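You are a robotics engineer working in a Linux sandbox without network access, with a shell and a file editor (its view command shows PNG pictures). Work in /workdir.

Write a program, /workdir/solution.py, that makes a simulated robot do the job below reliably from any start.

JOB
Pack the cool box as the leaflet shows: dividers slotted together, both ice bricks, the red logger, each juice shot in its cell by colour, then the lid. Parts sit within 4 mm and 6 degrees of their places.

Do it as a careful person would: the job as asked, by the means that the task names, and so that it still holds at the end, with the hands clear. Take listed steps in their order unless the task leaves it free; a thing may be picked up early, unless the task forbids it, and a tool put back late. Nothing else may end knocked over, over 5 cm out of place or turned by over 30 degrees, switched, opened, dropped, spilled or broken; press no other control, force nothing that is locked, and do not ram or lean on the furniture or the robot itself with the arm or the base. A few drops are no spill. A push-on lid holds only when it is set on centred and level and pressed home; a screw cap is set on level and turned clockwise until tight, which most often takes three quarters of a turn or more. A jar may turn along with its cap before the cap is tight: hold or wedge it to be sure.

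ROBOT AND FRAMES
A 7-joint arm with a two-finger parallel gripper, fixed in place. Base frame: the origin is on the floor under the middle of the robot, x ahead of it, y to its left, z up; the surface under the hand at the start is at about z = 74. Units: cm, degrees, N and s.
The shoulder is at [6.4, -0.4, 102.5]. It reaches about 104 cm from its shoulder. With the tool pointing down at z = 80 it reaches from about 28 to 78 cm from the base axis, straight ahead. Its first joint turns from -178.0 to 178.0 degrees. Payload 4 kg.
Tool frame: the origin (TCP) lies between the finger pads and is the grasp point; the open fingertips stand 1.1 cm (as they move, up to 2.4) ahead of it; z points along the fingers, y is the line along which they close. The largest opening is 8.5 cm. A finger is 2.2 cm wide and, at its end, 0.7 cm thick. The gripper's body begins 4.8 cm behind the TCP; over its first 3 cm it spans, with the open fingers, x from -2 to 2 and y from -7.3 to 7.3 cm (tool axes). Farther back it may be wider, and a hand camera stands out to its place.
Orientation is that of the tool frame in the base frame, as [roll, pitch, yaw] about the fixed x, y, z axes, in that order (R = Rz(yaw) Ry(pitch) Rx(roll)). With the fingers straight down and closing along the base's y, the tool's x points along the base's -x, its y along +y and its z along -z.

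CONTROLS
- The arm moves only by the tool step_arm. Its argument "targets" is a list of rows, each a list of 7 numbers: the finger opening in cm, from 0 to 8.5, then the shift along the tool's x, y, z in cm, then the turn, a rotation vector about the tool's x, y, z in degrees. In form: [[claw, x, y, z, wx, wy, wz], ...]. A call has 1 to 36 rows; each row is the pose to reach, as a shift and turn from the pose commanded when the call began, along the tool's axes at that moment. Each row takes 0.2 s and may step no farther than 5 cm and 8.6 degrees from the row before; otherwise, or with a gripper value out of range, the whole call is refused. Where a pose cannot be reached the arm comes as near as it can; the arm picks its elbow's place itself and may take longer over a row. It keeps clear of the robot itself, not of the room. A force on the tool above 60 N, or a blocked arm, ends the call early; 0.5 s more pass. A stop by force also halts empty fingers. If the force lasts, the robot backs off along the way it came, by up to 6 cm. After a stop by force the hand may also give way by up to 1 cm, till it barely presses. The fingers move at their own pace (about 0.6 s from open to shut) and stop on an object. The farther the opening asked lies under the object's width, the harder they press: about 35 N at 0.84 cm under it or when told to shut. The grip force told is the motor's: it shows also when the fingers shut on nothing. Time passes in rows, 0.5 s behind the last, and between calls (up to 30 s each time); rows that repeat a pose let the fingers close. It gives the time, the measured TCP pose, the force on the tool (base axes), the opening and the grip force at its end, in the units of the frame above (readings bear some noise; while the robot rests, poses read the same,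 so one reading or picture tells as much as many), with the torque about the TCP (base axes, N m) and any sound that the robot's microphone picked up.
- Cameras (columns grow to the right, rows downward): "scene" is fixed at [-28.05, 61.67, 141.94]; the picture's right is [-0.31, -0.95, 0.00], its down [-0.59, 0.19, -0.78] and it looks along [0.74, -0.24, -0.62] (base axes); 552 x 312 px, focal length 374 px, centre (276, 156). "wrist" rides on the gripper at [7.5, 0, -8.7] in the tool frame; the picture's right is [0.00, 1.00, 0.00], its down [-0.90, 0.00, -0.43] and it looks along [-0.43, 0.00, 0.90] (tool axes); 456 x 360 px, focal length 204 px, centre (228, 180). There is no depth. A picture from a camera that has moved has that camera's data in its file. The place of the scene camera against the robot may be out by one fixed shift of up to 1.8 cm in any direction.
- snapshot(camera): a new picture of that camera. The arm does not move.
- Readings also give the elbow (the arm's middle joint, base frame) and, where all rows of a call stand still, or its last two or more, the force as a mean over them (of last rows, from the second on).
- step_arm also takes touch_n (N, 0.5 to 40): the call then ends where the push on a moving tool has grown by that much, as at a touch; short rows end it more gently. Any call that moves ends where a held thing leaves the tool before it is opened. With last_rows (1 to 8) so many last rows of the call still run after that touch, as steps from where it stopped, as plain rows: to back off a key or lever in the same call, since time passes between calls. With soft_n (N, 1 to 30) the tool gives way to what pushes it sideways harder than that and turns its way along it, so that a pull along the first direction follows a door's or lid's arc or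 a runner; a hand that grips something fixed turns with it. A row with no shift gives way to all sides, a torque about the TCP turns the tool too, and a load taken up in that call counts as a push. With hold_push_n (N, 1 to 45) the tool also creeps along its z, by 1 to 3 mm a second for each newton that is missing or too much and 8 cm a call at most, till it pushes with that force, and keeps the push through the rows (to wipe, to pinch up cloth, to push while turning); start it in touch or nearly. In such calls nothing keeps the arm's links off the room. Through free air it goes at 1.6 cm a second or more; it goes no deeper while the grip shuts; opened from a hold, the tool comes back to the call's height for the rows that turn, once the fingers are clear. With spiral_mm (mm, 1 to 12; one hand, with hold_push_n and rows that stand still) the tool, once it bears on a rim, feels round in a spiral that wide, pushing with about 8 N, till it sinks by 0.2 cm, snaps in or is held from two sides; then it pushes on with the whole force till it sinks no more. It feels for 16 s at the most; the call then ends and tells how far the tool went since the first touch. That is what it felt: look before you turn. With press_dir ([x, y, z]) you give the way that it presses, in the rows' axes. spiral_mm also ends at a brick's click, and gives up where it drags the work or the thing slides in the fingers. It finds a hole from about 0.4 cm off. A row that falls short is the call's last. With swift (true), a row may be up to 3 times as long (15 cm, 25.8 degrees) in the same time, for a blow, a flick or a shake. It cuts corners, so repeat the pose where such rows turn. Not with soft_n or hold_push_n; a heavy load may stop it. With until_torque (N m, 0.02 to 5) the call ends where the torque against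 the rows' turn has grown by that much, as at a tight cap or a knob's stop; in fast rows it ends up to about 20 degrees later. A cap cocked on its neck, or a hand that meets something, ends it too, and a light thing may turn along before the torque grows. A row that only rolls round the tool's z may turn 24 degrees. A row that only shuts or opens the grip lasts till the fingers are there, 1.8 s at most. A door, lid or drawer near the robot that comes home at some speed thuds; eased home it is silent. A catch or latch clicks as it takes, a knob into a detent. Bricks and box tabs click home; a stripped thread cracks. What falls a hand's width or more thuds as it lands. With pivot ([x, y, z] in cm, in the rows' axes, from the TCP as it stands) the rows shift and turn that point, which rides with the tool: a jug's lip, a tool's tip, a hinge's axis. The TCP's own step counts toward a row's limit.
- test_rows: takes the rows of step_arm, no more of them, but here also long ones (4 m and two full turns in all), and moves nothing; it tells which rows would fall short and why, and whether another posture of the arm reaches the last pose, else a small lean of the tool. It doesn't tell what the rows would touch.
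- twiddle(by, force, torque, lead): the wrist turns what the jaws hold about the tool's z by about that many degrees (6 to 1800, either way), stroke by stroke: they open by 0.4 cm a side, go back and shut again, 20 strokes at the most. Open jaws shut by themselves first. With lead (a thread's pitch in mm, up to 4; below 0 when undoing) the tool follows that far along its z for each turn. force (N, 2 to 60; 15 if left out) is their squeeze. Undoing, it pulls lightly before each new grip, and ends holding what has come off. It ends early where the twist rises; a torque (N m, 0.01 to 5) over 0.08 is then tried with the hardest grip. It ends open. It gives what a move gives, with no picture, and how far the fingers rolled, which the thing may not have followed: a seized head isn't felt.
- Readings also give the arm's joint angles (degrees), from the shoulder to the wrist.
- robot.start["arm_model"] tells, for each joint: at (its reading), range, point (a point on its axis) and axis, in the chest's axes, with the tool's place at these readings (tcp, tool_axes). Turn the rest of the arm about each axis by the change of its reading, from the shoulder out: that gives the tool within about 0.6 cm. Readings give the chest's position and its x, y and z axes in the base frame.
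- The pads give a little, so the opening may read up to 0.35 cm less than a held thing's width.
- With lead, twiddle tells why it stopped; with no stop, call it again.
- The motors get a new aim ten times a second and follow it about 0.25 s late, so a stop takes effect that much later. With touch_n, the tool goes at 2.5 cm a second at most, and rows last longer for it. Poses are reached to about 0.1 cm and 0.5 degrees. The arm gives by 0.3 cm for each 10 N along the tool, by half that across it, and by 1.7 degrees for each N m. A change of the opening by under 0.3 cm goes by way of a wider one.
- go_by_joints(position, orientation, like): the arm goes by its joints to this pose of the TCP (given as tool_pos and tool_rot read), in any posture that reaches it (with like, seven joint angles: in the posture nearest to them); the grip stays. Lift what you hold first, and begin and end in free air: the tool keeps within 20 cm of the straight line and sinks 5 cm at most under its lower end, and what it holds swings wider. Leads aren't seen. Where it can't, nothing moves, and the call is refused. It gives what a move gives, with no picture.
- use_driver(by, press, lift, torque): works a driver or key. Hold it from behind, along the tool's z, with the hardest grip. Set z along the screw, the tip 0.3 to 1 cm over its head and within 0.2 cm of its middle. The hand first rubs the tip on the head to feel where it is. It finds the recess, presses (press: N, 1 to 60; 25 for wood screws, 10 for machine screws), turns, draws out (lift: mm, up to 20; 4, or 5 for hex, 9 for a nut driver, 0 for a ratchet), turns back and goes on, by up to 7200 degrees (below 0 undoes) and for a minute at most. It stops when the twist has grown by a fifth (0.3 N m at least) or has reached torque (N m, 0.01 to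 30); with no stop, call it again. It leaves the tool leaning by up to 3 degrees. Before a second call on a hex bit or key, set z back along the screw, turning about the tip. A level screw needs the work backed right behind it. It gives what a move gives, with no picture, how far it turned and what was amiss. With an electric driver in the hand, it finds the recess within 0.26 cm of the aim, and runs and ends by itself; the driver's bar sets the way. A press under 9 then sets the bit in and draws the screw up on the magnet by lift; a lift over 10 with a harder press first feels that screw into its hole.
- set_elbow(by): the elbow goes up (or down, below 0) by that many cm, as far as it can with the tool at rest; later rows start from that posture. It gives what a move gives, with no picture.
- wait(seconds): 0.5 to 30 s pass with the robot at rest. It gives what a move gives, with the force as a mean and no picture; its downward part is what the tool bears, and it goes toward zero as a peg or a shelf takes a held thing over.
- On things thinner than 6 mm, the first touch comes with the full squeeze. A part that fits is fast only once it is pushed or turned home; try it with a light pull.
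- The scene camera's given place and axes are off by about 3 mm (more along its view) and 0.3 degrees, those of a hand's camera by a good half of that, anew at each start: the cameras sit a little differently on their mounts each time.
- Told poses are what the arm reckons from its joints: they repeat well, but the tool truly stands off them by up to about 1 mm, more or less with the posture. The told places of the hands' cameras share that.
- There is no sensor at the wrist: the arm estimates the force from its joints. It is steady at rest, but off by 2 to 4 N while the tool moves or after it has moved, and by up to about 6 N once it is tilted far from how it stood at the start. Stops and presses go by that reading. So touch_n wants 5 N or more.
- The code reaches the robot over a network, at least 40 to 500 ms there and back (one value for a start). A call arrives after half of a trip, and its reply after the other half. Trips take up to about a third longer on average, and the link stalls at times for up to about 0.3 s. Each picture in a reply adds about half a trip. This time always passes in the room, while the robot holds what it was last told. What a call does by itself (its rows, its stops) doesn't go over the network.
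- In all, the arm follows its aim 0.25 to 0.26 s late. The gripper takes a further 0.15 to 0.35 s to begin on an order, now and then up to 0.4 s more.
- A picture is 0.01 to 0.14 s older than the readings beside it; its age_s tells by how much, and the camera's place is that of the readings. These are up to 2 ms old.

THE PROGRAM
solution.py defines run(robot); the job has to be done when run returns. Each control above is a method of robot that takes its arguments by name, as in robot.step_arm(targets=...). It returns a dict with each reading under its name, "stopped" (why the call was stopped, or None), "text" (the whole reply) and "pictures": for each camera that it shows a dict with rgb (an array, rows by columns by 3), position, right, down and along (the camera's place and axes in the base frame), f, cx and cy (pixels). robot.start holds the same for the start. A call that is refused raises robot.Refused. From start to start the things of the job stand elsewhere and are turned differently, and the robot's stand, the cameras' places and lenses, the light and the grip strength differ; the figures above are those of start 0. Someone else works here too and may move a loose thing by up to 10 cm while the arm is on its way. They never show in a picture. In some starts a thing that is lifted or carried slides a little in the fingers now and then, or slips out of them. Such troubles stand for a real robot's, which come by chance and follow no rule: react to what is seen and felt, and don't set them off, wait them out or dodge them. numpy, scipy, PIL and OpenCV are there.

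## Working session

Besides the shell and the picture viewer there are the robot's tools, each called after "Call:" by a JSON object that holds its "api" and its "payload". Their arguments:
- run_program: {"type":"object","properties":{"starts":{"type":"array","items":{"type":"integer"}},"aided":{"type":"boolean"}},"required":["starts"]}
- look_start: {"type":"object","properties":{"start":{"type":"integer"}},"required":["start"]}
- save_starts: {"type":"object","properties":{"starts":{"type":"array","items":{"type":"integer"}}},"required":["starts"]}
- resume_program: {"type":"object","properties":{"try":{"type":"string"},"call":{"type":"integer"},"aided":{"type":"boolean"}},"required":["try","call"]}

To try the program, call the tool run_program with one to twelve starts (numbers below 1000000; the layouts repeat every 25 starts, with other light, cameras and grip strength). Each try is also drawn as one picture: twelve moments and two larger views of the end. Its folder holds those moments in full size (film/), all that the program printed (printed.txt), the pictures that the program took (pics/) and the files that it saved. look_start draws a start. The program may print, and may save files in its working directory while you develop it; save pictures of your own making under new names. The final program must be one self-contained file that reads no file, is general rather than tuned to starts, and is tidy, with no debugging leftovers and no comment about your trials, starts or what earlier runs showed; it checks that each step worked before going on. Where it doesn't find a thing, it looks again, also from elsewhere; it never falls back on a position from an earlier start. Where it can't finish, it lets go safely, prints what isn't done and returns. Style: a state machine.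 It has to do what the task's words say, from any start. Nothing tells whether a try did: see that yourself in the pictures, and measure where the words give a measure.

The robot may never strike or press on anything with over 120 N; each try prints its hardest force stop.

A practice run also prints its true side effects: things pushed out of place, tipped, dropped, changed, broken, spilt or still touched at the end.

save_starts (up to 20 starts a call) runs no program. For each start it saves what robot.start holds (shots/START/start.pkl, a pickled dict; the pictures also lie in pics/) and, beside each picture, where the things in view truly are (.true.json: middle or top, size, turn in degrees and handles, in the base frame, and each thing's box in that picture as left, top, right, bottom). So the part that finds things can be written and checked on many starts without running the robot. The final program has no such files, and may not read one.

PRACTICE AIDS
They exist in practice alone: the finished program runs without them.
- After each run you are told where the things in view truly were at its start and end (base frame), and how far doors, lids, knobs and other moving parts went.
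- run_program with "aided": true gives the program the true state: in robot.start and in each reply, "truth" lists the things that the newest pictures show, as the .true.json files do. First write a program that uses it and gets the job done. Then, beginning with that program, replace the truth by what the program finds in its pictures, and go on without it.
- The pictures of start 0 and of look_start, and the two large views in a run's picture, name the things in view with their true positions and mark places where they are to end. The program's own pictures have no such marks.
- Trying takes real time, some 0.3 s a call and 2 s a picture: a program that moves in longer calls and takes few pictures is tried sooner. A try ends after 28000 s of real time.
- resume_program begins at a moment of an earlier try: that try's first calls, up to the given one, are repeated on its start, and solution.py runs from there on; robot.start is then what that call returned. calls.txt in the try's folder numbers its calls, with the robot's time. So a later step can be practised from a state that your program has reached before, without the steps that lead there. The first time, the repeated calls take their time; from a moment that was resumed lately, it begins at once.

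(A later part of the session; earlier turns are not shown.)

View /workdir/view/a.png

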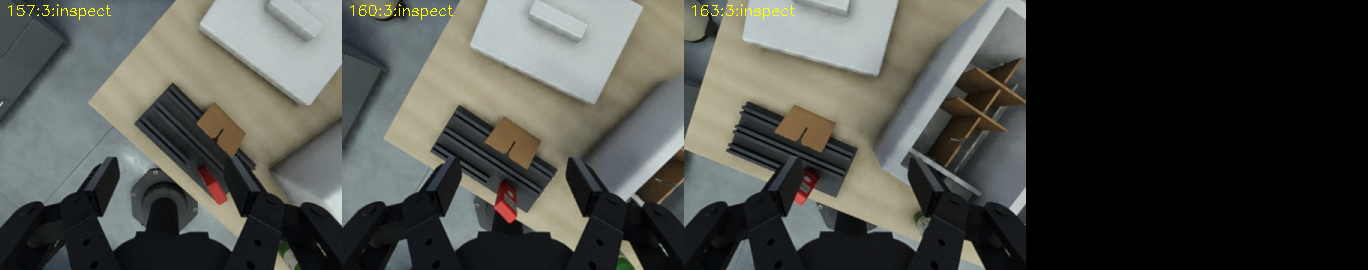

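```bash
cd /workdir && wc -l src/*.py && cat dev/smoke.sh && cat src/a_geom.py src/b_arm.py src/c_parts.py
```

```text
   85 src/a_geom.py
  164 src/b_arm.py
  232 src/c_parts.py
  142 src/d_view.py
  144 src/e_fit.py
  145 src/f_plan.py
  520 src/g_job.py
 1432 total
#!/bin/bash
# build with the given extra files and smoke-test
cd /workdir; python3 dev/build.py "$@" && python3 -c "import solution; print(len(solution.packing_list()),'steps')" && (python3 -m pyflakes solution.py 2>/dev/null; true)
"""Packs the cool box as the leaflet shows. Units are cm, degrees and N; poses are 4 x 4 matrices."""
import enum
import functools
import itertools
import math
from dataclasses import dataclass

import cv2
import numpy as np
from scipy.spatial.transform import Rotation

# ------------------------------------------------------------------ geometry

UP = np.array([0.0, 0.0, 1.0])


def shift(x=0.0, y=0.0, z=0.0):
    pose = np.eye(4)
    pose[:3, 3] = x, y, z
    return pose


def turn(x=0.0, y=0.0, z=0.0):
    """The pose that turns by a rotation vector."""
    pose = np.eye(4)
    pose[:3, :3] = cv2.Rodrigues(np.radians([x, y, z], dtype=float))[0]
    return pose


def upright(x, y, z, yaw=0.0):
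    return shift(x, y, z) @ turn(z=yaw)


def inverse(pose):
    return np.linalg.inv(pose)


def apply(pose, points):
    return np.asarray(points, float) @ pose[:3, :3].T + pose[:3, 3]


def turn_about(point, vector):
    return shift(*point) @ turn(*vector) @ shift(*-np.asarray(point))


def rotation_vector(pose):
    return Rotation.from_matrix(pose[:3, :3]).as_rotvec(degrees=True)


def wrap(angle, period=360.0):
    return (angle + period / 2) % period - period / 2


def heading(vector):
    return math.degrees(math.atan2(vector[1], vector[0]))


def yaw_of(pose):
    return heading(pose[:2, 0])


def tilt_of(pose):
    return math.degrees(math.acos(min(1.0, abs(pose[2, 2]))))


def gap(a, b):
    """The distance and the angle between two poses."""
    return np.linalg.norm(a[:3, 3] - b[:3, 3]), np.linalg.norm(rotation_vector(inverse(a) @ b))


def blend(a, b, part):
    step = inverse(a) @ b
    return a @ shift(*step[:3, 3] * part) @ turn(*rotation_vector(step) * part)


def unit(vectors):
    return vectors / (np.linalg.norm(vectors, axis=-1, keepdims=True) + 1e-12)


DOWN = turn(x=180.0)


def tool_down(position, yaw, tilt=0.0):
    """A tool pose with the fingers down, the camera toward yaw, and the fingers tilted toward the camera's side."""
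    return upright(*position, yaw) @ DOWN @ turn(y=tilt)


# ------------------------------------------------------------------ the arm

UPPER_ARM, FOREARM, WRIST_LENGTH = 42.08, 31.43, 30.95
REACH = 72.6
OPEN = 8.5


def tip_ahead(opening):
    """How far the fingertips stand ahead of the TCP."""
    return math.sqrt(5.715 ** 2 - (opening / 2 - 0.49) ** 2) - 3.25


def pads(opening):
    """The point between the pads about which a held thing turns, in the tool frame."""
    return np.array([0.0, 0.0, tip_ahead(opening) - 0.7])


def swing_and_yaw(pose):
    """Splits a tool's orientation into a level rotation vector after a turn about the vertical."""
    axis = np.cross(-UP, pose[:3, 2])
    swing = unit(axis) * math.degrees(math.atan2(np.linalg.norm(axis), -pose[2, 2]))
    return swing, yaw_of(turn(*-swing) @ pose)


class Arm:
    """Moves the tool along paths of absolute poses and keeps the latest readings."""

    def __init__(self, robot):
        self.robot = robot
        model = robot.start["arm_model"]
        chest = np.array(robot.start["chest position"])
        self.shoulder = chest + [*model["point"][0][:2], model["point"][1][2]]
        self.read(robot.start)
        self.aim = self.pose.copy()
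        self.opening = min(OPEN, self.width)

    def read(self, reply):
        self.pose = shift(*reply["tool_pos"])
        self.pose[:3, :3] = Rotation.from_euler("xyz", reply["tool_rot"], degrees=True).as_matrix()
        self.width, self.squeeze = reply["grip_width"], reply["finger_force"]
        self.force = np.array(reply["force"])
        self.joints = np.array(reply["joint angles"])
        self.stopped = reply["stopped"]

    def wrist(self, pose):
        """The wrist's centre, seen from the shoulder."""
        return pose[:3, 3] - WRIST_LENGTH * pose[:3, 2] - self.shoulder

    def stretch(self, pose):
        return np.linalg.norm(self.wrist(pose))

    def roll(self, pose):
        """About where the last joint stands in this pose."""
        return wrap(swing_and_yaw(pose)[1] - heading(self.wrist(pose)))

    def posture(self, pose):
        """The joint angles that give this pose with the elbow up."""
        wrist = self.wrist(pose)
        elbow = math.acos(np.clip((wrist @ wrist - UPPER_ARM ** 2 - FOREARM ** 2) / (2 * UPPER_ARM * FOREARM), -1, 1))
        shoulder = (math.atan2(np.linalg.norm(wrist[:2]), wrist[2])
                    - math.atan2(FOREARM * math.sin(elbow), UPPER_ARM + FOREARM * math.cos(elbow)))
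        forearm = turn(z=heading(wrist)) @ turn(y=math.degrees(shoulder + elbow))
        hand = (inverse(forearm) @ pose @ turn(z=180.0))[:3, :3]
        return np.array([heading(wrist), math.degrees(shoulder), 0.0, math.degrees(elbow), -heading(hand[:, 2]),
                         math.degrees(math.acos(np.clip(hand[2, 2], -1, 1))), -heading([-hand[2, 0], hand[2, 1]])])

    def lean(self, pose, pivot=None, reach=REACH):
        """The pose, leant about the pivot as little as brings it within reach."""
        pivot = pose[:3, 3] if pivot is None else pivot
        for _ in range(8):
            wrist = self.wrist(pose)
            excess = np.linalg.norm(wrist) - reach
            if excess < 0.005:
                break
            axis = np.cross(unit(wrist), wrist + self.shoulder - pivot)
            axis[2] = 0.0
            pose = turn_about(pivot, unit(axis) * min(10.0, math.degrees(excess / np.linalg.norm(axis)))) @ pose
        return pose

    def line(self, start, end, step=4.0, angle=7.5):
        """Poses from start to end that ease in and out, keep away from the robot, and keep the last joint from its stop."""
        (swing0, yaw0), (swing1, yaw1) = swing_and_yaw(start), swing_and_yaw(end)
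        sweep = wrap(heading(self.wrist(end)) - heading(self.wrist(start))) + self.roll(end) - self.roll(start)
        if abs(wrap(yaw1 - yaw0)) < 30.0:
            sweep = wrap(yaw1 - yaw0)
        spin = math.hypot(sweep, np.linalg.norm(swing1 - swing0))
        count = max(1, math.ceil(max(gap(start, end)[0] / step, spin / angle)))
        speeds = np.r_[0.5, np.ones(count - 1), 0.5]
        berth = min(42.0, *(np.linalg.norm((pose[:3, 3] - self.shoulder)[:2]) - 1.0 for pose in (start, end)))
        poses = []
        for part in np.cumsum(speeds) / speeds.sum():
            position = start[:3, 3] + part * (end[:3, 3] - start[:3, 3])
            outward = (position - self.shoulder) * [1.0, 1.0, 0.0]
            position += unit(outward) * max(0.0, berth - np.linalg.norm(outward))
            swing = swing0 + part * (swing1 - swing0)
            poses.append(shift(*position) @ turn(*swing) @ turn(z=yaw0 + part * sweep) @ DOWN)
        return poses

    def follow(self, poses, opening=None, **options):
        """Sends the poses as rows. Returns whether the arm went all the way."""
        self.opening = float(np.clip(self.opening if opening is None else opening, 0.0, OPEN))
        queue = []
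        for a, b in zip([self.aim, *poses], poses):
            distance, angle = gap(a, b)
            count = math.ceil(max(distance / 4.8, angle / 8.3, 1.0))
            queue += [blend(a, b, k / count) for k in range(1, count + 1)]
        while queue:
            path = [self.aim]
            while queue and len(path) <= 36 and gap(self.aim, queue[0])[1] < 150.0:
                path.append(queue.pop(0))
            steps = [inverse(self.aim) @ pose for pose in path[1:]]
            rows = [[self.opening, *step[:3, 3].tolist(), *rotation_vector(step).tolist()] for step in steps]
            self.read(self.robot.step_arm(targets=rows, **options))
            if self.stopped:
                self.aim = self.nearest(path) if "row's line" in self.stopped else self.pose.copy()
                return False
            distance, angle = gap(path[-1], self.pose)
            if max(distance, angle / 3.0) > 1.0 + 0.15 * np.linalg.norm(self.force):
                self.aim = self.pose.copy()
                return False
            # The rows count from the commanded pose, which is never told: long free moves keep its reckoning true.
            self.aim = blend(path[-1], self.pose, 0.25 if not options and gap(path[0], path[-1])[0] > 5.0 else 0.0)
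        return True

    def nearest(self, path):
        """The pose on the path that is nearest to the tool."""
        poses = [blend(a, b, part) for a, b in zip(path, path[1:]) for part in np.linspace(0, 1, 6)]
        return min(poses, key=lambda pose: np.dot(gap(pose, self.pose), [1.0, 0.1]))

    def way(self, start, end, step=4.0):
        return [self.lean(pose) for pose in self.line(start, end, step)]

    def move(self, pose, opening=None, step=4.0, **options):
        return self.follow(self.way(self.aim, pose, step), opening, **options)

    def cramped(self):
        return self.joints[1] < -10.0 or abs(self.joints[2]) > 55.0 or abs(self.joints[4]) > 80.0 or self.joints[5] < 5.0

    def unwind(self, pose):
        """Goes to a pose in free air by the joints, ending with the elbow up."""
        angles = Rotation.from_matrix(pose[:3, :3]).as_euler("xyz", degrees=True)
        try:
            self.read(self.robot.go_by_joints(position=pose[:3, 3].tolist(), orientation=angles.tolist(),
                                              like=self.posture(pose).tolist()))
        except self.robot.Refused:
            return False
        arrived = not self.stopped and gap(pose, self.pose)[0] < 0.5
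        self.aim = pose.copy() if arrived else self.pose.copy()
        return arrived

    def grip(self, opening):
        return self.follow([self.aim], opening)

    def press(self, force):
        """From a touch, pushes straight down with about this force for a moment. Returns the pose under that load."""
        start = self.aim
        for depth in np.arange(0.4, 3.0, 0.4):
            if not self.follow([shift(z=-depth) @ start] * 3) or self.force[2] > force:
                break
        loaded = self.pose
        self.follow([start])
        return loaded


# ------------------------------------------------------------------ the hand's shape

CAMERA_AT = np.array([7.5, 0.0, -8.65])
CAMERA_TILT = 25.5

# Edges of one open finger and of the palm as the camera sees them (tool frame), the dark side on the right.
HAND_EDGES = np.array([
    [0.748, -4.200, 1.055, -0.392, -4.197, 1.053], [-0.861, -4.168, 0.643, -0.861, -4.158, -2.342],
    [1.097, -4.862, 0.883, 1.086, -4.250, 0.877], [0.980, -5.376, -2.134, 0.863, -5.434, 0.010],
    [2.255, -2.796, -5.006, 2.489, -1.844, -6.140], [1.800, -6.718, -4.582, 1.472, -6.987, -3.756],
    [1.718, -5.751, -4.026, 1.642, -5.261, -3.765], [2.318, -1.082, -5.502, 2.278, -0.514, -5.496],
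    [2.285, -1.809, -6.043, 2.222, -1.409, -5.699], [2.428, -3.027, -6.333, 2.246, -3.690, -5.600],
    [2.194, -0.335, -5.518, 2.196, -0.017, -5.599]]).reshape(-1, 2, 3)


def prism(half_width, corners):
    """The corners of a solid that has this (y, z) section."""
    return np.array([(x, y, z) for x in (-half_width, half_width) for y, z in corners])


def hand_solids(opening):
    """The hand as convex solids in the tool frame."""
    y, z = opening / 2, tip_ahead(opening)
    swing = math.acos((y + 0.74) / 5.715) - 0.62
    knuckle = 3.06 + 3.18 * math.cos(swing - 0.13), -8.35 + 3.18 * math.sin(swing - 0.13)
    finger = [prism(1.1, [(y, z), (y + 0.75, z), (y + 0.95, z - 2.0), (y + 0.95, z - 3.75), (y, z - 3.75)]),
              prism(1.35, [(y + 0.1, z - 3.75), (y + 0.9, z - 2.6), (y + 1.5, z - 3.7), (y + 2.9, z - 4.6),
                           (y + 3.1, z - 5.2), (y + 2.6, z - 5.7), (y + 0.2, z - 4.9)]),
              prism(1.95, [(y + 0.2, z - 4.1), (y + 0.8, z - 3.8), (y + 1.4, z - 4.4), (2.2, -7.8), (0.7, -7.4)]),
              prism(1.35, [(y + 3.1, z - 5.0), (y + 2.0, z - 5.2), (knuckle[0] + 0.55, knuckle[1]),
                           (knuckle[0], knuckle[1] - 0.6), (3.0, -8.9), (3.0, -7.6)])]
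    palm = prism(3.1, [(1.3, -6.1), (-1.3, -6.1), (3.9, -7.4), (-3.9, -7.4), (4.2, -14.0), (-4.2, -14.0)])
    return finger + [solid * [1, -1, 1] for solid in finger] + [palm]


@functools.lru_cache(maxsize=None)
def hand_points(opening):
    """Points all over the edges of the hand and its camera."""
    camera = prism(1.6, [(-4.6, 0.6), (4.6, 0.6), (-4.6, -2.6), (4.6, -2.6)]) + CAMERA_AT
    points = np.concatenate([np.linspace(a, b, 2 + int(np.linalg.norm(a - b) / 0.7))
                             for solid in [*hand_solids(opening), camera] for a, b in itertools.combinations(solid, 2)])
    outer = np.lexsort([-np.linalg.norm(points[:, :2], axis=1)])
    return points[outer][np.unique(np.round(points[outer] / 0.7), axis=0, return_index=True)[1]]


# ------------------------------------------------------------------ the things

TABLE = 74.0
FLOOR, CARD_TOP, RIM = 1.6, 7.8, 11.4
INNER = 10.085, 6.985
WALLS = np.array([10.9, 7.8, 0.0])    # how far the middles of the box's walls are from its own
MIDDLE, PITCH = 1.3, 4.35


@dataclass(frozen=True)
class Colour:
    """A colour by its ranges of hue and saturation, and the mix of r, g and b in which it stands out."""
    name: str
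    hue: tuple
    saturation: tuple
    mix: tuple


WHITE = Colour("white", (-360, 360), (-1.0, 0.14), (-0.5, 0.0, 1.5))
CARD = Colour("brown", (15, 45), (0.30, 0.68), (1.5, 0.2, -1.9))
BLUE = Colour("blue", (192, 230), (0.35, 2.0), (-1.0, 0.0, 1.2))
RED = Colour("red", (-15, 14), (0.45, 2.0), (1.4, -1.3, 0.0))
ORANGE = Colour("orange", (20, 46), (0.62, 2.0), (1.1, 0.0, -1.0))
GREEN = Colour("green", (85, 145), (0.32, 2.0), (-1.0, 2.2, -1.0))
PURPLE = Colour("purple", (275, 330), (0.28, 2.0), (1.3, -2.4, 1.3))


@dataclass(frozen=True)
class Slab:
    """A block with rounded edges, or a cylinder. With sign -1 it stands for a hollow."""
    half_length: float
    half_width: float
    radius: float = 0.0
    top: float = 0.0
    depth: float = 0.0
    x: float = 0.0
    y: float = 0.0
    sign: float = 1.0

    def distance(self, x, y):
        """The signed distance of points from the outline."""
        dx, dy = np.abs(x - self.x) - self.half_length + self.radius, np.abs(y - self.y) - self.half_width + self.radius
        return np.hypot(np.maximum(dx, 0), np.maximum(dy, 0)) + np.minimum(np.maximum(dx, dy), 0) - self.radius

    def corners(self):
        bevel = min(self.radius, self.depth / 2) if self.radius < self.half_length else 0.0
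        arc = np.linspace(0, math.pi / 2, 4 + int(3 * self.radius) if self.radius else 1)
        points = [(self.x + sx * (self.half_length - self.radius + r * math.cos(a)),
                   self.y + sy * (self.half_width - self.radius + r * math.sin(a)), z)
                  for b in np.linspace(0, math.pi / 2, 4) for r in [self.radius - bevel * (1 - math.cos(b))]
                  for z in (self.top - bevel * (1 - math.sin(b)), self.top - self.depth + bevel * (1 - math.sin(b)))
                  for sx in (-1, 1) for sy in (-1, 1) for a in arc]
        return np.unique(np.round(points, 4), axis=0)


def cylinder(radius, top=0.0, depth=0.0):
    return Slab(radius, radius, radius, top, depth)


@dataclass(frozen=True)
class Cone:
    """An outline that widens downward from one circle to another."""
    top_radius: float
    radius: float
    depth: float
    sign: float = 1.0

    @property
    def corners(self):
        return np.concatenate([cylinder(self.top_radius).corners, cylinder(self.radius, -self.depth).corners])


@dataclass(frozen=True, eq=False)
class Kind:
    """A kind of thing. Its frame lies in the middle of its top, with x along its length."""
    name: str
    colour: Colour
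    size: tuple
    foot: tuple        # how far over the table it stands, and by how much that varies
    faces: tuple       # its level upper faces, by which it is searched for
    contours: tuple    # the slabs whose outlines show sharply
    solids: tuple      # its bulk
    held: tuple = ()   # further outlines that show when it is in the fingers
    gaps: tuple = ()   # points without its colour, which tell its top from its bottom when it lies
    double: "Kind" = None   # a kind that can be mistaken for it

    @property
    def height(self):
        return self.size[2]

    @property
    def round(self):
        return self.size[0] == self.size[1]

    @property
    def card(self):
        return self.colour is CARD

    def corners(self):
        return np.concatenate([slab.corners for slab in self.solids])

    def lying(self):
        """The kind as which it is searched for when it has fallen over."""
        length, width, height = self.size
        face = Slab(length / 2, height / 2, 0.2)
        return Kind(self.name, self.colour, (length, height, 0.2 * width), (1.5, 1.2), (face,), (face,), (face,))

    @property
    def laid(self):
        """Its pose in the frame that it has when it lies: in its middle, with y toward its top and z up."""
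        return shift(y=self.height / 2) @ turn(x=-90.0)


def divider(name, length, tabs, slots, double=None):
    tops = tuple(Slab(half, 0.15, x=x) for x, half in tabs)
    beyond = tuple(Slab(1.0, 0.15, x=side * (length / 2 + 1.3), sign=-1) for side in (-1, 1))
    sheet = Slab(length / 2, 0.15, depth=6.2)
    return Kind(name, CARD, (length, 0.3, 6.2), (0.8, 0.03), tops + beyond, tops, (sheet,), (sheet,), slots, double)


def lattice(xs, y, zs):
    return tuple((x, y, z) for x in xs for z in zs)


def juice_shot(colour):
    return Kind(f"{colour.name} juice shot", colour, (3.8, 3.8, 8.5), (0.2, 0.1), (cylinder(1.35),), (Cone(1.33, 1.89, 3.4),),
                (cylinder(1.36, 0.0, 2.0), cylinder(1.9, -2.0, 6.5)), gaps=lattice((-1.7, 1.7), 0.0, (-0.4, -1.0)))


OPENING = Slab(*INNER, sign=-1)
BRICK_BODY, BRICK_CAP = Slab(8.39, 1.0, 0.58, -1.5, 7.3), cylinder(0.85, 0.0, 1.5)
LOGGER_BODY = Slab(1.67, 0.78, 0.34, depth=8.2)

BOX = Kind("cool box", WHITE, (23.4, 17.2, RIM), (0.0, 0.0), (Slab(11.45, 8.4, 0.3), OPENING), (OPENING,),
           (*(Slab(0.8, 8.6, depth=RIM, x=x) for x in (-10.9, 10.9)), *(Slab(11.7, 0.8, depth=RIM, y=y) for y in (-7.8, 7.8)),
            Slab(0.3, 7.0, top=7.5 - RIM, depth=7.5, x=-7.8)))
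LID = Kind("lid", WHITE, (23.4, 17.2, 4.3), (0.0, 0.05), (Slab(11.55, 8.45, 0.3, -2.0),), (Slab(11.67, 8.56, 0.45, -2.0, 0.6),),
           (Slab(11.7, 8.6, 0.3, -2.0, 1.5), Slab(4.5, 1.2, depth=2.0)))
SHORT_CARD = divider("short divider", 8.5, ((0.0, 4.25),), lattice((0.0,), 0.0, (-4.0, -5.0, -5.8)))
LONG_CARD = divider("long divider", 17.4, ((-6.815, 1.885), (-2.175, 1.6), (2.175, 1.6), (6.815, 1.885)),
                    lattice((-PITCH, 0.0, PITCH), 0.0, (-0.4, -1.2, -2.2)), SHORT_CARD)
BRICK = Kind("ice brick", BLUE, (16.8, 2.0, 8.8), (0.4, 0.15), (Slab(8.25, 0.95, 0.5, -1.8),), (BRICK_BODY,), (BRICK_BODY, BRICK_CAP))
LOGGER = Kind("logger", RED, (3.4, 1.6, 8.2), (0.3, 0.4), (Slab(1.65, 0.75, 0.25),), (LOGGER_BODY,), (LOGGER_BODY,),
              gaps=lattice((-0.8, 0.8), -0.8, (-1.2, -2.2)))
SHOTS = {colour: juice_shot(colour) for colour in (ORANGE, GREEN, PURPLE)}


@dataclass(eq=False)
class Thing:
    kind: Kind
    pose: np.ndarray
    score: float = 0.0

    @property
    def place(self):
        return self.pose[:3, 3]

    @property
    def middle(self):
        return apply(self.pose, [0.0, 0.0, -self.kind.height / 2])

    @property
    def lies(self):
        return self.pose[2, 2] < 0.7

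    def distance(self, points):
        """The signed distance of points from the thing."""
        x, y, z = np.moveaxis(apply(inverse(self.pose), points), -1, 0)
        distances = []
        for slab in self.kind.solids:
            level, above = slab.distance(x, y), z - slab.top
            distances.append(np.hypot(np.maximum(level, 0), np.maximum(above, 0)) + np.minimum(np.maximum(level, above), 0))
        return np.min(distances, axis=0)

    def overlaps(self, other):
        """Whether the two would stand in each other."""
        def intrudes(a, b):
            length, width, _ = a.kind.size
            x, y, _ = apply(inverse(b.pose) @ a.pose, np.linspace([-1, 0, 0], [1, 0, 0], 15) * (length - width) / 2).T
            footprint = Slab(b.kind.size[0] / 2, b.kind.size[1] / 2, b.kind.size[0] / 2 * b.kind.round)
            return footprint.distance(x, y).min() < max(0.6, width / 2 - 1.3)
        return intrudes(self, other) or intrudes(other, self)
```

```bash
cd /workdir && cat src/d_view.py
```

```text
# ------------------------------------------------------------------ pictures

def blur(image, sigma):
    return cv2.GaussianBlur(image, (0, 0), sigma)


def between(values, limits, softness):
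    return np.clip(0.5 + np.minimum(values - limits[0], limits[1] - values) / softness, 0.0, 1.0)


def sample(image, pixels, method=cv2.INTER_LINEAR):
    flat = pixels.reshape(len(pixels), -1, 2).astype(np.float32)
    return cv2.remap(image, flat, None, method).reshape(pixels.shape[:-1] + image.shape[2:])


class Lens:
    """What has been learnt about the wrist camera: how it truly sits, and the colour in which it shows white."""

    def __init__(self):
        self.error = np.eye(4)
        self.white = np.ones(3, np.float32)

    def balance(self, views):
        pixels = np.concatenate([blur(view.rgb, 1.5)[::3, ::3].reshape(-1, 3) for view in views])
        pixels = pixels[pixels.max(axis=1) < 250]
        brightest = pixels[pixels.min(axis=1) >= np.percentile(pixels.min(axis=1), 97)].mean(axis=0)
        self.white = brightest / brightest.mean()


class View:
    """A picture of the wrist camera, with the tool's pose and opening at that time."""

    def __init__(self, lens, picture, tool, opening):
        self.lens, self.tool, self.opening = lens, tool, min(opening, OPEN)
        self.rgb = picture["rgb"].astype(np.float32)
        self.told = shift(*picture["position"])
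        self.told[:3, :3] = Rotation.from_matrix(np.array([picture[axis] for axis in ("right", "down", "along")]).T).as_matrix()
        self.matrix = np.array([[picture["f"], 0, picture["cx"] - 0.5], [0, picture["f"], picture["cy"] - 0.5], [0, 0, 1]])
        self.clear = np.zeros(self.rgb.shape[:2], np.float32)
        self.clear[2:-2, 2:-2] = 1.0
        for solid in hand_solids(self.opening):
            self.hide(apply(tool, solid))

    @property
    def pose(self):
        return self.told @ self.lens.error

    def project(self, points, pose=None):
        seen = apply(inverse(self.pose if pose is None else pose), points) @ self.matrix.T
        return seen[..., :2] / np.maximum(seen[..., 2:], 0.5)

    def hide(self, corners, margin=2):
        """Marks what lies behind a convex solid as unseen."""
        hull = cv2.convexHull(np.round(self.project(corners)).astype(np.int32))
        cv2.fillConvexPoly(self.clear, hull, 0.0)
        cv2.polylines(self.clear, [hull], True, 0.0, 2 * margin)

    def sees(self, points):
        return sample(self.clear, self.project(points)) > 0.99

    def balanced(self):
        image = self.rgb / self.lens.white
        return image / max(60.0, np.percentile(image[::4, ::4].max(axis=2), 97))

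    def channel(self, colour):
        """The picture in which things of this colour are brightest."""
        return self.balanced() @ np.float32(colour.mix)

    def likeness(self, colour):
        """From 0 to 1, how well each pixel has this colour."""
        hue, saturation, value = cv2.split(cv2.cvtColor(blur(self.balanced(), 0.7), cv2.COLOR_RGB2HSV))
        middle = sum(colour.hue) / 2
        bright = between(value, (0.65, 9), 0.3) if colour is WHITE else between(value, (0.12, 9), 0.1)
        return between(middle + wrap(hue - middle), colour.hue, 8) * between(saturation, colour.saturation, 0.1) * bright

    def on_plane(self, image, corner, cell, count):
        """The image laid on a level square grid that starts at the corner."""
        back = inverse(self.pose)
        mapping = self.matrix @ np.c_[back[:3, :2] * cell, apply(back, corner)]
        flat = cv2.warpPerspective(image, mapping, (count, count), flags=cv2.INTER_LINEAR | cv2.WARP_INVERSE_MAP)
        steps = np.arange(count, dtype=np.float32)
        return flat * (mapping[2, 0] * steps + mapping[2, 1] * steps[:, None] + mapping[2, 2] > 1.0)


# ------------------------------------------------------------------ searching

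def evidence(views, colour, corner, cell, count):
    """Two maps of a level plane: where the views agree on outlines of this colour, and on the colour itself."""
    slope_x, slope_y, tint, seen = np.zeros((4, count, count), np.float32)
    for view in views:
        clear = view.on_plane(cv2.erode(view.clear, np.ones((3, 3))), corner, cell, count) > 0.99
        flat = blur(view.on_plane(view.channel(colour), corner, cell, count), 0.7)
        down, across = np.gradient(flat)
        weight = clear / (np.hypot(down, across) + 0.02)
        slope_x += across * weight
        slope_y += down * weight
        tint += view.on_plane(view.likeness(colour), corner, cell, count) * clear
        seen += clear
    share = 1 / np.maximum(seen, 1.0 if len(views) == 1 else 1.5)
    outline = -np.gradient(slope_x * share, axis=1) - np.gradient(slope_y * share, axis=0)
    return outline, tint * share


def search(views, kind, centre, span, cell, yaws=(0.0, 180.0), rise=0.0, most=1, avoid=()):
    """The best matches of a kind's upper faces within a square, best first. rise: how far over its usual height it is."""
    top = TABLE + kind.foot[0] + kind.height + rise
    size = math.hypot(*kind.size[:2]) / 2
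    margin = int(max(abs(face.x) + math.hypot(face.half_length, face.half_width) for face in kind.faces) / cell) + 3
    half = int(span / cell) + margin
    corner = np.array([centre[0] - half * cell, centre[1] - half * cell, top + kind.faces[0].top])
    outline, tint = evidence(views, kind.colour, corner, cell, 2 * half + 1)
    rows, columns = np.nonzero(blur(tint, 1.0) > 0.2)
    if not len(rows):
        return []
    first = np.maximum([rows.min() - margin, columns.min() - margin], 0)
    window = slice(first[0], rows.max() + margin + 1), slice(first[1], columns.max() + margin + 1)
    step = min(6.0, math.degrees(1.5 * cell / size))
    x, y = np.meshgrid(*[np.arange(-margin, margin + 1) * cell] * 2)
    best, best_yaw = np.zeros((2, *outline[window].shape), np.float32)
    for yaw in [0.0] if kind.round else np.arange(*yaws, step):
        c, s = math.cos(math.radians(yaw)), math.sin(math.radians(yaw))
        shape = sum(face.sign * np.clip(0.5 - face.distance(c * x + s * y, c * y - s * x) / cell, 0, 1) for face in kind.faces)
        area = np.maximum(shape, 0)
        edges = cv2.filter2D(outline[window], -1, shape / np.hypot(*np.gradient(area)).sum(), borderType=cv2.BORDER_CONSTANT)
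        filled = cv2.filter2D(tint[window], -1, area / area.sum(), borderType=cv2.BORDER_CONSTANT)
        score = edges * np.minimum(1.0, filled / 0.7)
        best_yaw[score > best] = yaw
        best = np.maximum(best, score)
    rows, columns = np.nonzero((best > 0.05) & (best == cv2.dilate(best, np.ones((5, 5)))))
    doubles = search(views, kind.double, centre, span, cell, yaws, rise, most=5) if kind.double else []
    found = []
    for k in np.argsort(-best[rows, columns])[:400]:
        place = corner[:2] + cell * (first[::-1] + [columns[k], rows[k]])
        thing = Thing(kind, upright(*place, top, best_yaw[rows[k], columns[k]]), float(best[rows[k], columns[k]]))
        rivals = [*found, *avoid, *(double for double in doubles if double.score > thing.score + 0.05)]
        if np.abs(place - centre[:2]).max() <= span and not any(map(thing.overlaps, rivals)):
            found.append(thing)
        if len(found) == most:
            break
    return found
```

```bash
cd /workdir && cat src/e_fit.py src/f_plan.py
```

```text
# ------------------------------------------------------------------ fitting outlines

def small_move(numbers):
    return shift(*numbers[:3]) @ turn(*numbers[3:6])


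def solve(residuals, start, spreads, noise, scale):
    """Robust least squares; each number is drawn toward zero according to its spread."""
    numbers, spreads = np.array(start, float), np.array(spreads, float)
    for _ in range(4):
        errors = residuals(numbers)
        slopes = np.array([residuals(numbers + 1e-4 * step) - errors for step in np.eye(len(numbers))]).T / 1e-4
        weights = 1 / (1 + (errors / scale) ** 2) / noise ** 2
        numbers -= np.linalg.solve(slopes.T @ (slopes * weights[:, None]) + np.diag(spreads ** -2),
                                   slopes.T @ (errors * weights) + numbers / spreads ** 2)
    return numbers


def contour_points(view, slab, pose):
    """Points along a slab's outline in its own frame, and the normals in the picture toward its brighter side."""
    pixels = view.project(apply(pose, slab.corners))
    order = cv2.convexHull(pixels.astype(np.float32), returnPoints=False).ravel()
    points, normals = [], []
    for a, b in zip(order, np.roll(order, -1)):
        run = pixels[b] - pixels[a]
        count = int(min(np.linalg.norm(run) / 3.0 + 0.7, 120))
        parts = (np.arange(count)[:, None] + 0.5) / max(count, 1)
        points.append(slab.corners[a] + parts * (slab.corners[b] - slab.corners[a]))
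        normals.append(np.tile(unit(run[::-1] * [-1, 1]) * slab.sign, (count, 1)))
    return np.concatenate(points), np.concatenate(normals)


def find_edges(image, pixels, normals, reach, least=0.04):
    """Where, along each normal, the image rises most steeply, and whether it clearly does."""
    steps = np.arange(-reach - 1.0, reach + 1.01, 0.25)
    aside = normals[:, None, None, ::-1] * [-1, 1] * np.array([-1.0, 0.0, 1.0])[:, None]
    spots = pixels[:, None, None] + normals[:, None, None] * steps[:, None, None] + aside
    profile = sample(image, spots, cv2.INTER_CUBIC).mean(axis=2)
    rise, steps = profile[:, 6:] - profile[:, :-6], steps[3:-3]
    peak = np.zeros(rise.shape, bool)
    peak[:, 1:-1] = (rise[:, 1:-1] >= rise[:, :-2]) & (rise[:, 1:-1] > rise[:, 2:]) & (rise[:, 1:-1] > least)
    k = np.clip(np.argmax(peak * rise * (1 - 0.4 * (steps / (reach + 1)) ** 2), axis=1), 1, len(steps) - 2)
    before, at, after = (rise[np.arange(len(k)), k + d] for d in (-1, 0, 1))
    offset = steps[k] + np.clip(0.125 * (before - after) / (before - 2 * at + after - 1e-9), -0.25, 0.25)
    return pixels + normals * offset[:, None], peak.any(axis=1)


class Matches:
    """Points of a model with the edges that a picture shows near them."""

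    def __init__(self, view, image, points, normals, pose, reach, masked=True):
        pixels = view.project(apply(pose, points))
        edges, good = find_edges(image, pixels, normals, reach)
        clear = view.sees(apply(pose, points)) if masked else np.ones(len(points), bool)
        good &= clear & (sample(view.clear, edges) > 0.99 if masked else True)
        self.view, self.sought = view, int(clear.sum())
        self.points, self.normals, self.edges = points[good], normals[good], edges[good]

    def errors(self, pose, camera=None):
        return ((self.view.project(apply(pose, self.points), camera) - self.edges) * self.normals).sum(axis=1)


def match_contours(view, image, contours, pose, reach):
    points, normals = map(np.concatenate, zip(*(contour_points(view, slab, pose) for slab in contours)))
    return Matches(view, image, points, normals, pose, reach)


def fit(views, thing, spreads, frame=None, reaches=(4.0, 2.5, 1.5, 1.5), contours=None):
    """The thing, moved till its outlines lie on the edges in the pictures; its score is the share that do.

    spreads: how far it may shift along, and turn about, the axes of the frame (its own if none is given).
    """
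    frame = thing.pose if frame is None else frame
    within = inverse(frame) @ thing.pose
    images = [blur(view.channel(thing.kind.colour), 0.6) for view in views]
    numbers = np.zeros(6)

    def errors(numbers):
        return np.concatenate([match.errors(frame @ small_move(numbers) @ within) for match in matches])

    for reach in reaches:
        matches = [match_contours(view, image, contours or thing.kind.contours, frame @ small_move(numbers) @ within, reach)
                   for view, image in zip(views, images)]
        count = sum(len(match.points) for match in matches)
        numbers = solve(errors, numbers, np.maximum(spreads, 1e-4), 0.25 * math.sqrt(1 + count / 20), max(0.4, reach / 3))
    share = (np.abs(errors(numbers)) < 0.8).sum() / max(12, sum(match.sought for match in matches))
    return Thing(thing.kind, frame @ small_move(numbers) @ within, share)


def calibrate(lens, views, box=None):
    """Finds how the camera truly sits from where it shows the open fingers and, if given, the box's rim."""
    edges = np.concatenate([HAND_EDGES, (HAND_EDGES * [1, -1, 1])[:, ::-1]])
    points = np.linspace(edges[:, 0], edges[:, 1], 7, axis=1).reshape(-1, 3)
    runs = np.repeat(edges[:, 1] - edges[:, 0], 7, axis=0)
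    dark = [np.minimum(blur(view.rgb.max(axis=2), 0.6), 255) / 255 for view in views]
    white = [blur(view.channel(WHITE), 0.6) for view in views]
    numbers = np.r_[lens.error[:3, 3], rotation_vector(lens.error), 0, 0, 0]

    def placed(numbers):
        return box.pose @ upright(numbers[6], numbers[7], 0.0, numbers[8])

    def errors(numbers):
        error = small_move(numbers)
        return np.concatenate([match.errors(match.view.tool, match.view.told @ error) for match in fingers]
                              + [match.errors(placed(numbers), match.view.told @ error) for match in rims])

    for reach in (3.0, 2.0, 1.5, 1.5) if box else (14.0, 8.0, 4.0, 3.0, 2.0):
        fingers, rims = [], []
        for view, image in zip(views, dark):
            run = view.project(apply(view.tool, points + 0.01 * runs)) - view.project(apply(view.tool, points))
            match = Matches(view, image, points, unit(run[:, ::-1] * [1, -1]), view.tool, reach, masked=False)
            inside = sample(image, match.edges - 2.5 * match.normals) < 0.35 if len(match.edges) else []
            match.points, match.normals, match.edges = match.points[inside], match.normals[inside], match.edges[inside]
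            fingers.append(match)
        if box:
            rims = [match_contours(view, image, BOX.contours, placed(numbers), reach) for view, image in zip(views, white)]
        numbers = solve(errors, numbers, [0.1, 0.1, 0.16, 0.2, 0.2, 0.2, 1.0, 1.0, 3.0], 2.0, max(0.3, reach / 4))
        lens.error = small_move(numbers)
    return box and Thing(BOX, placed(numbers), box.score)


def find_askew(views, kind, centre, rises, avoid):
    """A thing near a place that stands, else one that leans or lies, or None. rises: the heights at which to seek it."""
    def guesses(shape):
        return [thing.pose for rise in rises for thing in search(views, shape, centre, 11.0, 0.2, rise=rise, avoid=avoid)]

    def fitted(pose, tilt=20.0):
        return fit(views, Thing(kind, pose), [1.0, 1.0, 1.0, tilt, tilt, 0.0 if kind.round else 20.0],
                   pose @ shift(z=-kind.height / 2), (10.0, 7.0, 5.0, 3.5, 2.5, 1.5, 1.5), kind.solids)

    def filled(thing):
        points = apply(thing.pose, [kind.gaps])
        return sum(sample(blur(view.channel(kind.colour), 0.6), view.project(points)).mean() for view in views)

    def rank(thing):
        return thing.score + 0.1 * (thing.pose[2, 2] > 0.9999) - thing.lies

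    things = [fitted(pose, tilt) for pose in guesses(kind) for tilt in (0.0, 20.0)]
    for pose in guesses(kind.lying) if kind.gaps else []:
        things.append(min((fitted(pose @ turn(z=yaw) @ kind.laid) for yaw in (0.0, 180.0)), key=filled))
    return max((thing for thing in things if thing.score > (0.34 if kind.round else 0.58)
                and max(thing.pose[2, 2], -thing.pose[2, 1]) > 0.7), key=rank, default=None)


# ------------------------------------------------------------------ the packing list

@dataclass(frozen=True, eq=False)
class Step:
    """One part of the job: how the thing is held, and the way into its place. Places are in the box's frame."""
    kind: Kind
    place: np.ndarray
    width: float       # of the thing between the fingers
    opening: float     # with which the fingers come down on it
    loose: float       # and with which they let go
    grasps: list       # (cost, pose of the tool in the thing's frame)
    route: tuple       # (x, y, z) of the thing from its place, from over the rim down
    gate: float        # the height of the narrowest passage, about which the thing may lean
    nudges: tuple      # (x, y, yaw) by which it is tried again where it catches
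    play: tuple        # how far it may shift and turn in the fingers
    seated: float = 1.0  # from this height over its place it settles by itself
    limits: tuple = (0.35, 0.45)  # how far beside, and how far over, its place it may be seen


def grasps(width, depth, yaws, tilts, offsets=((0.0, 0.0),), best_tilt=0.0):
    return [(0.04 * abs(tilt - best_tilt) + 0.1 * math.hypot(x, y),
             shift(x, y, -depth) @ tool_down([0, 0, 0], yaw, tilt) @ shift(z=-tip_ahead(width)))
            for x, y in offsets for yaw in yaws for tilt in tilts]


def on_floor(kind, x, y, yaw=0.0):
    return upright(x, y, FLOOR + kind.height - RIM, yaw)


def around(x, y, yaw):
    """Small offsets to all sides, the least first."""
    ring = [offset for sign in (1, -1) for offset in ((sign * x, 0, 0), (0, sign * y, 0), (0, 0, sign * yaw)) if any(offset)]
    return ((0, 0, 0), (0, 0, 0), *ring, *(tuple(2 * value for value in offset) for offset in ring))


def packing_list():
    over = RIM - FLOOR + 2.0
    steps = [Step(LONG_CARD, on_floor(LONG_CARD, MIDDLE, 0.0), 0.3, 2.0, 1.2,
                  grasps(0.3, 2.2, (0, 180), range(0, 26, 5), best_tilt=10),
                  ((-0.6, 0, over), (-0.6, 0, 8.6), (0.15, 0, 7.4), (0.1, 0, 4.8), (0.1, 0, 0)), 4.0, around(0, 0.12, 0.7),
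                  (0.2, 0.04, 0.7, 0.3, 0.0, 0.3))]
    for x in (MIDDLE, MIDDLE + PITCH, MIDDLE - PITCH):
        steps.append(Step(SHORT_CARD, on_floor(SHORT_CARD, x, 0.0, 90.0), 0.3, 2.0, 1.2,
                          grasps(0.3, 1.8, (0, 180), range(0, 16, 5), ((2.2, 0), (-2.2, 0))),
                          ((0, 0, over), (0, 0, 7.0), (0, 0, 0)), 5.9, around(0.2, 0.2, 0), (0.3, 0.03, 0.0, 0.2, 0.0, 0.2), 2.3))
    for side in (1, -1):
        inward = -0.3 * side
        steps.append(Step(BRICK, on_floor(BRICK, MIDDLE, 5.88 * side), 1.7, 3.4, 3.6,
                          grasps(1.7, 1.2, (90, -90), range(-5, 21, 5), ((0, -0.35 * side),)),
                          ((0, inward, over), (0, inward, 8.0), (0, inward / 2, 6.5), (0, 0, 2.8), (0, 0, 0)), 2.0,
                          around(0.25, 0.15, 1.0), (0.1, 0.04, 0.5, 0.4, 2.0, 3.0)))
    steps.append(Step(LOGGER, on_floor(LOGGER, -9.1, 0.0, 90.0), 3.4, 4.8, 4.2,
                      grasps(3.4, 1.5, (90, -90), range(-10, 21, 5), ((0, -0.6),)),
                      ((0.5, 0, over), (0.5, 0, 8.0), (0, 0, 6.7), (0, 0, 0)), 5.9, around(0.15, 0.2, 0),
                      (0.1, 0.04, 0.5, 0.4, 1.0, 0.4)))
    rows = {2.25: (PURPLE, ORANGE, ORANGE, PURPLE), -2.25: (ORANGE, GREEN, GREEN, ORANGE)}
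    for y, colours in rows.items():
        for x, colour in zip((-6.6, -PITCH / 2, PITCH / 2, 6.6), colours):
            across = [(cost + 0.5, pose) for cost, pose in grasps(2.72, 1.7, (0, 180), range(0, 26, 5), best_tilt=10)]
            along = grasps(2.72, 1.7, (90, -90), range(0, 26, 5), best_tilt=10) if abs(x) < PITCH else []
            steps.append(Step(SHOTS[colour], on_floor(SHOTS[colour], MIDDLE + x, y), 2.72, 4.4, 3.4, across + along,
                              ((-0.03 * x, 0, over), (-0.03 * x, 0, 9.0), (0, 0, 7.0), (0, 0, 0)), 6.2, around(0.15, 0.15, 0),
                              (0.04, 0.03, 0.5, 0.3, 0.5, 0.0), limits=(0.37, 0.8)))
    steps.append(Step(LID, shift(z=3.55), 2.4, 4.4, 3.8,
                      grasps(2.4, 1.5, (0, 180), range(0, 46, 5), ((0, 0), (1.5, 0), (-1.5, 0), (3, 0), (-3, 0)), best_tilt=10),
                      ((0, 13.0, 3.5), (0, 0, 3.5), (0, 0, 1.6), (0, 0, 0)), 0.0, around(0.2, 0.2, 1.0),
                      (0.3, 0.1, 0.3, 1.0, 3.0, 0.5), 0.27, (0.35, 0.27)))
    return steps


def strain(arm, pose):
    """How badly a pose of the tool suits the arm."""
    twist, bend, roll = np.abs(arm.posture(pose)[4:])
    roll = max(roll, abs(arm.roll(pose)))
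    return (max(0.0, arm.stretch(pose) - REACH + 0.3) + np.interp(roll, (0, 130, 160, 180), (0.0, 0.3, 5.0, 40.0))
            + max(0.0, 25.0 - bend) + 0.05 * max(0.0, twist - 90.0))


def crowding(pose, opening, things, room):
    """By how much the hand comes nearer to the things than it should."""
    points = apply(pose, hand_points(opening))
    near = [thing for thing in things if np.linalg.norm(thing.place - pose[:3, 3]) < 30.0]
    return max(0.0, room - min((thing.distance(points).min() for thing in near), default=room))


def choose_grasp(arm, step, thing, opening, box, others):
    """The cost, the turn of the thing's frame and the grasp that suit the arm best at both ends and leave the hand room."""
    place = box.pose @ step.place
    options = []
    for cost, grasp in step.grasps:
        cost += strain(arm, place @ grasp) + 0.3 * strain(arm, place @ shift(z=step.route[0][2]) @ grasp)
        cost += 20.0 * crowding(place @ grasp, step.loose, [box], 0.3)
        for yaw in range(0, 360, 15 if thing.kind.round else 180):
            pick = thing.pose @ turn(z=yaw) @ grasp
            options.append((cost + strain(arm, pick) + 0.3 * strain(arm, shift(z=8.0) @ pick), yaw, grasp))
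    best = (math.inf,)
    for cost, yaw, grasp in sorted(options, key=lambda option: option[0]):
        if cost >= best[0]:
            break
        cost += 10.0 * crowding(thing.pose @ turn(z=yaw) @ grasp, opening, [box, *others], 0.6)
        best = min(best, (cost, yaw, grasp), key=lambda option: option[0])
    return best


# ------------------------------------------------------------------ righting what has fallen over

WIDE = 4.4   # the opening with which the fingers go round the edge of a divider that lies on the rim


def choose_hold(arm, thing, others, attempt):
    """The width that the fingers take of a fallen thing, and the tool's pose on it."""
    kind = thing.kind
    frame = thing.pose @ inverse(kind.laid)
    if kind.card:
        # The fingers are held more level than the card, so that the lower one gets down beside its edge.
        slant = -math.asin(frame[2, 1]) * (0.67, 0.45, 0.85)[attempt // 3 % 3]
        width = kind.height * math.cos(slant) + kind.size[1] * abs(math.sin(slant))
        frame = frame @ turn(x=math.degrees(slant))
        along = (attempt % 3 - 1) * (kind.size[0] / 2 - 1.8)
        options = grasps(width, 0.55 + kind.height / 2 * abs(math.sin(slant)), (0, 180), (0,), ((along, 0.0),))
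    else:
        # They come slanting from its top, so that they can turn it upright.
        width = kind.size[0]
        options = [(cost + 0.5 * (side < 0), grasp) for side in (1, -1) for cost, grasp
                   in grasps(width, 0.7, (90 * side,), range(0, -46 * side, -15 * side), ((0.0, -0.5),), -45 * side)]
    costs = [cost + strain(arm, frame @ grasp) + 10.0 * crowding(frame @ grasp, width + 1.1, others, 0.6) for cost, grasp in options]
    return width, frame @ options[np.argmin(costs)][1]


def tipped(thing):
    """A thing on the box's rim as the fingers will get it: one that lies is tipped up over the rim's inner edge."""
    return Thing(thing.kind, thing.pose @ turn_about([0.0, 0.15, -thing.kind.height / 2 - 0.8], [20.0 * thing.lies, 0.0, 0.0]))


def choose_rest(arm, step, grasp, box, others):
    """Where on the box's rim to put a fallen thing: a divider flat with its top outward, anything else upright."""
    def cost(rest):
        return (strain(arm, rest @ grasp) + 10.0 * crowding(rest @ grasp, 6.0, [box, *others], 0.6)
                + choose_grasp(arm, step, tipped(Thing(kind, rest)), WIDE, box, others)[0])

    kind = step.kind
    ways = [shift(z=0.15) @ kind.laid] if kind.card else [upright(0.0, 0.0, kind.height, yaw) for yaw in (0.0, 180.0)]
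    return min((box.pose @ turn(z=90.0 * side) @ shift(y=WALLS[1 - side % 2]) @ way for side in range(4) for way in ways), key=cost)
```

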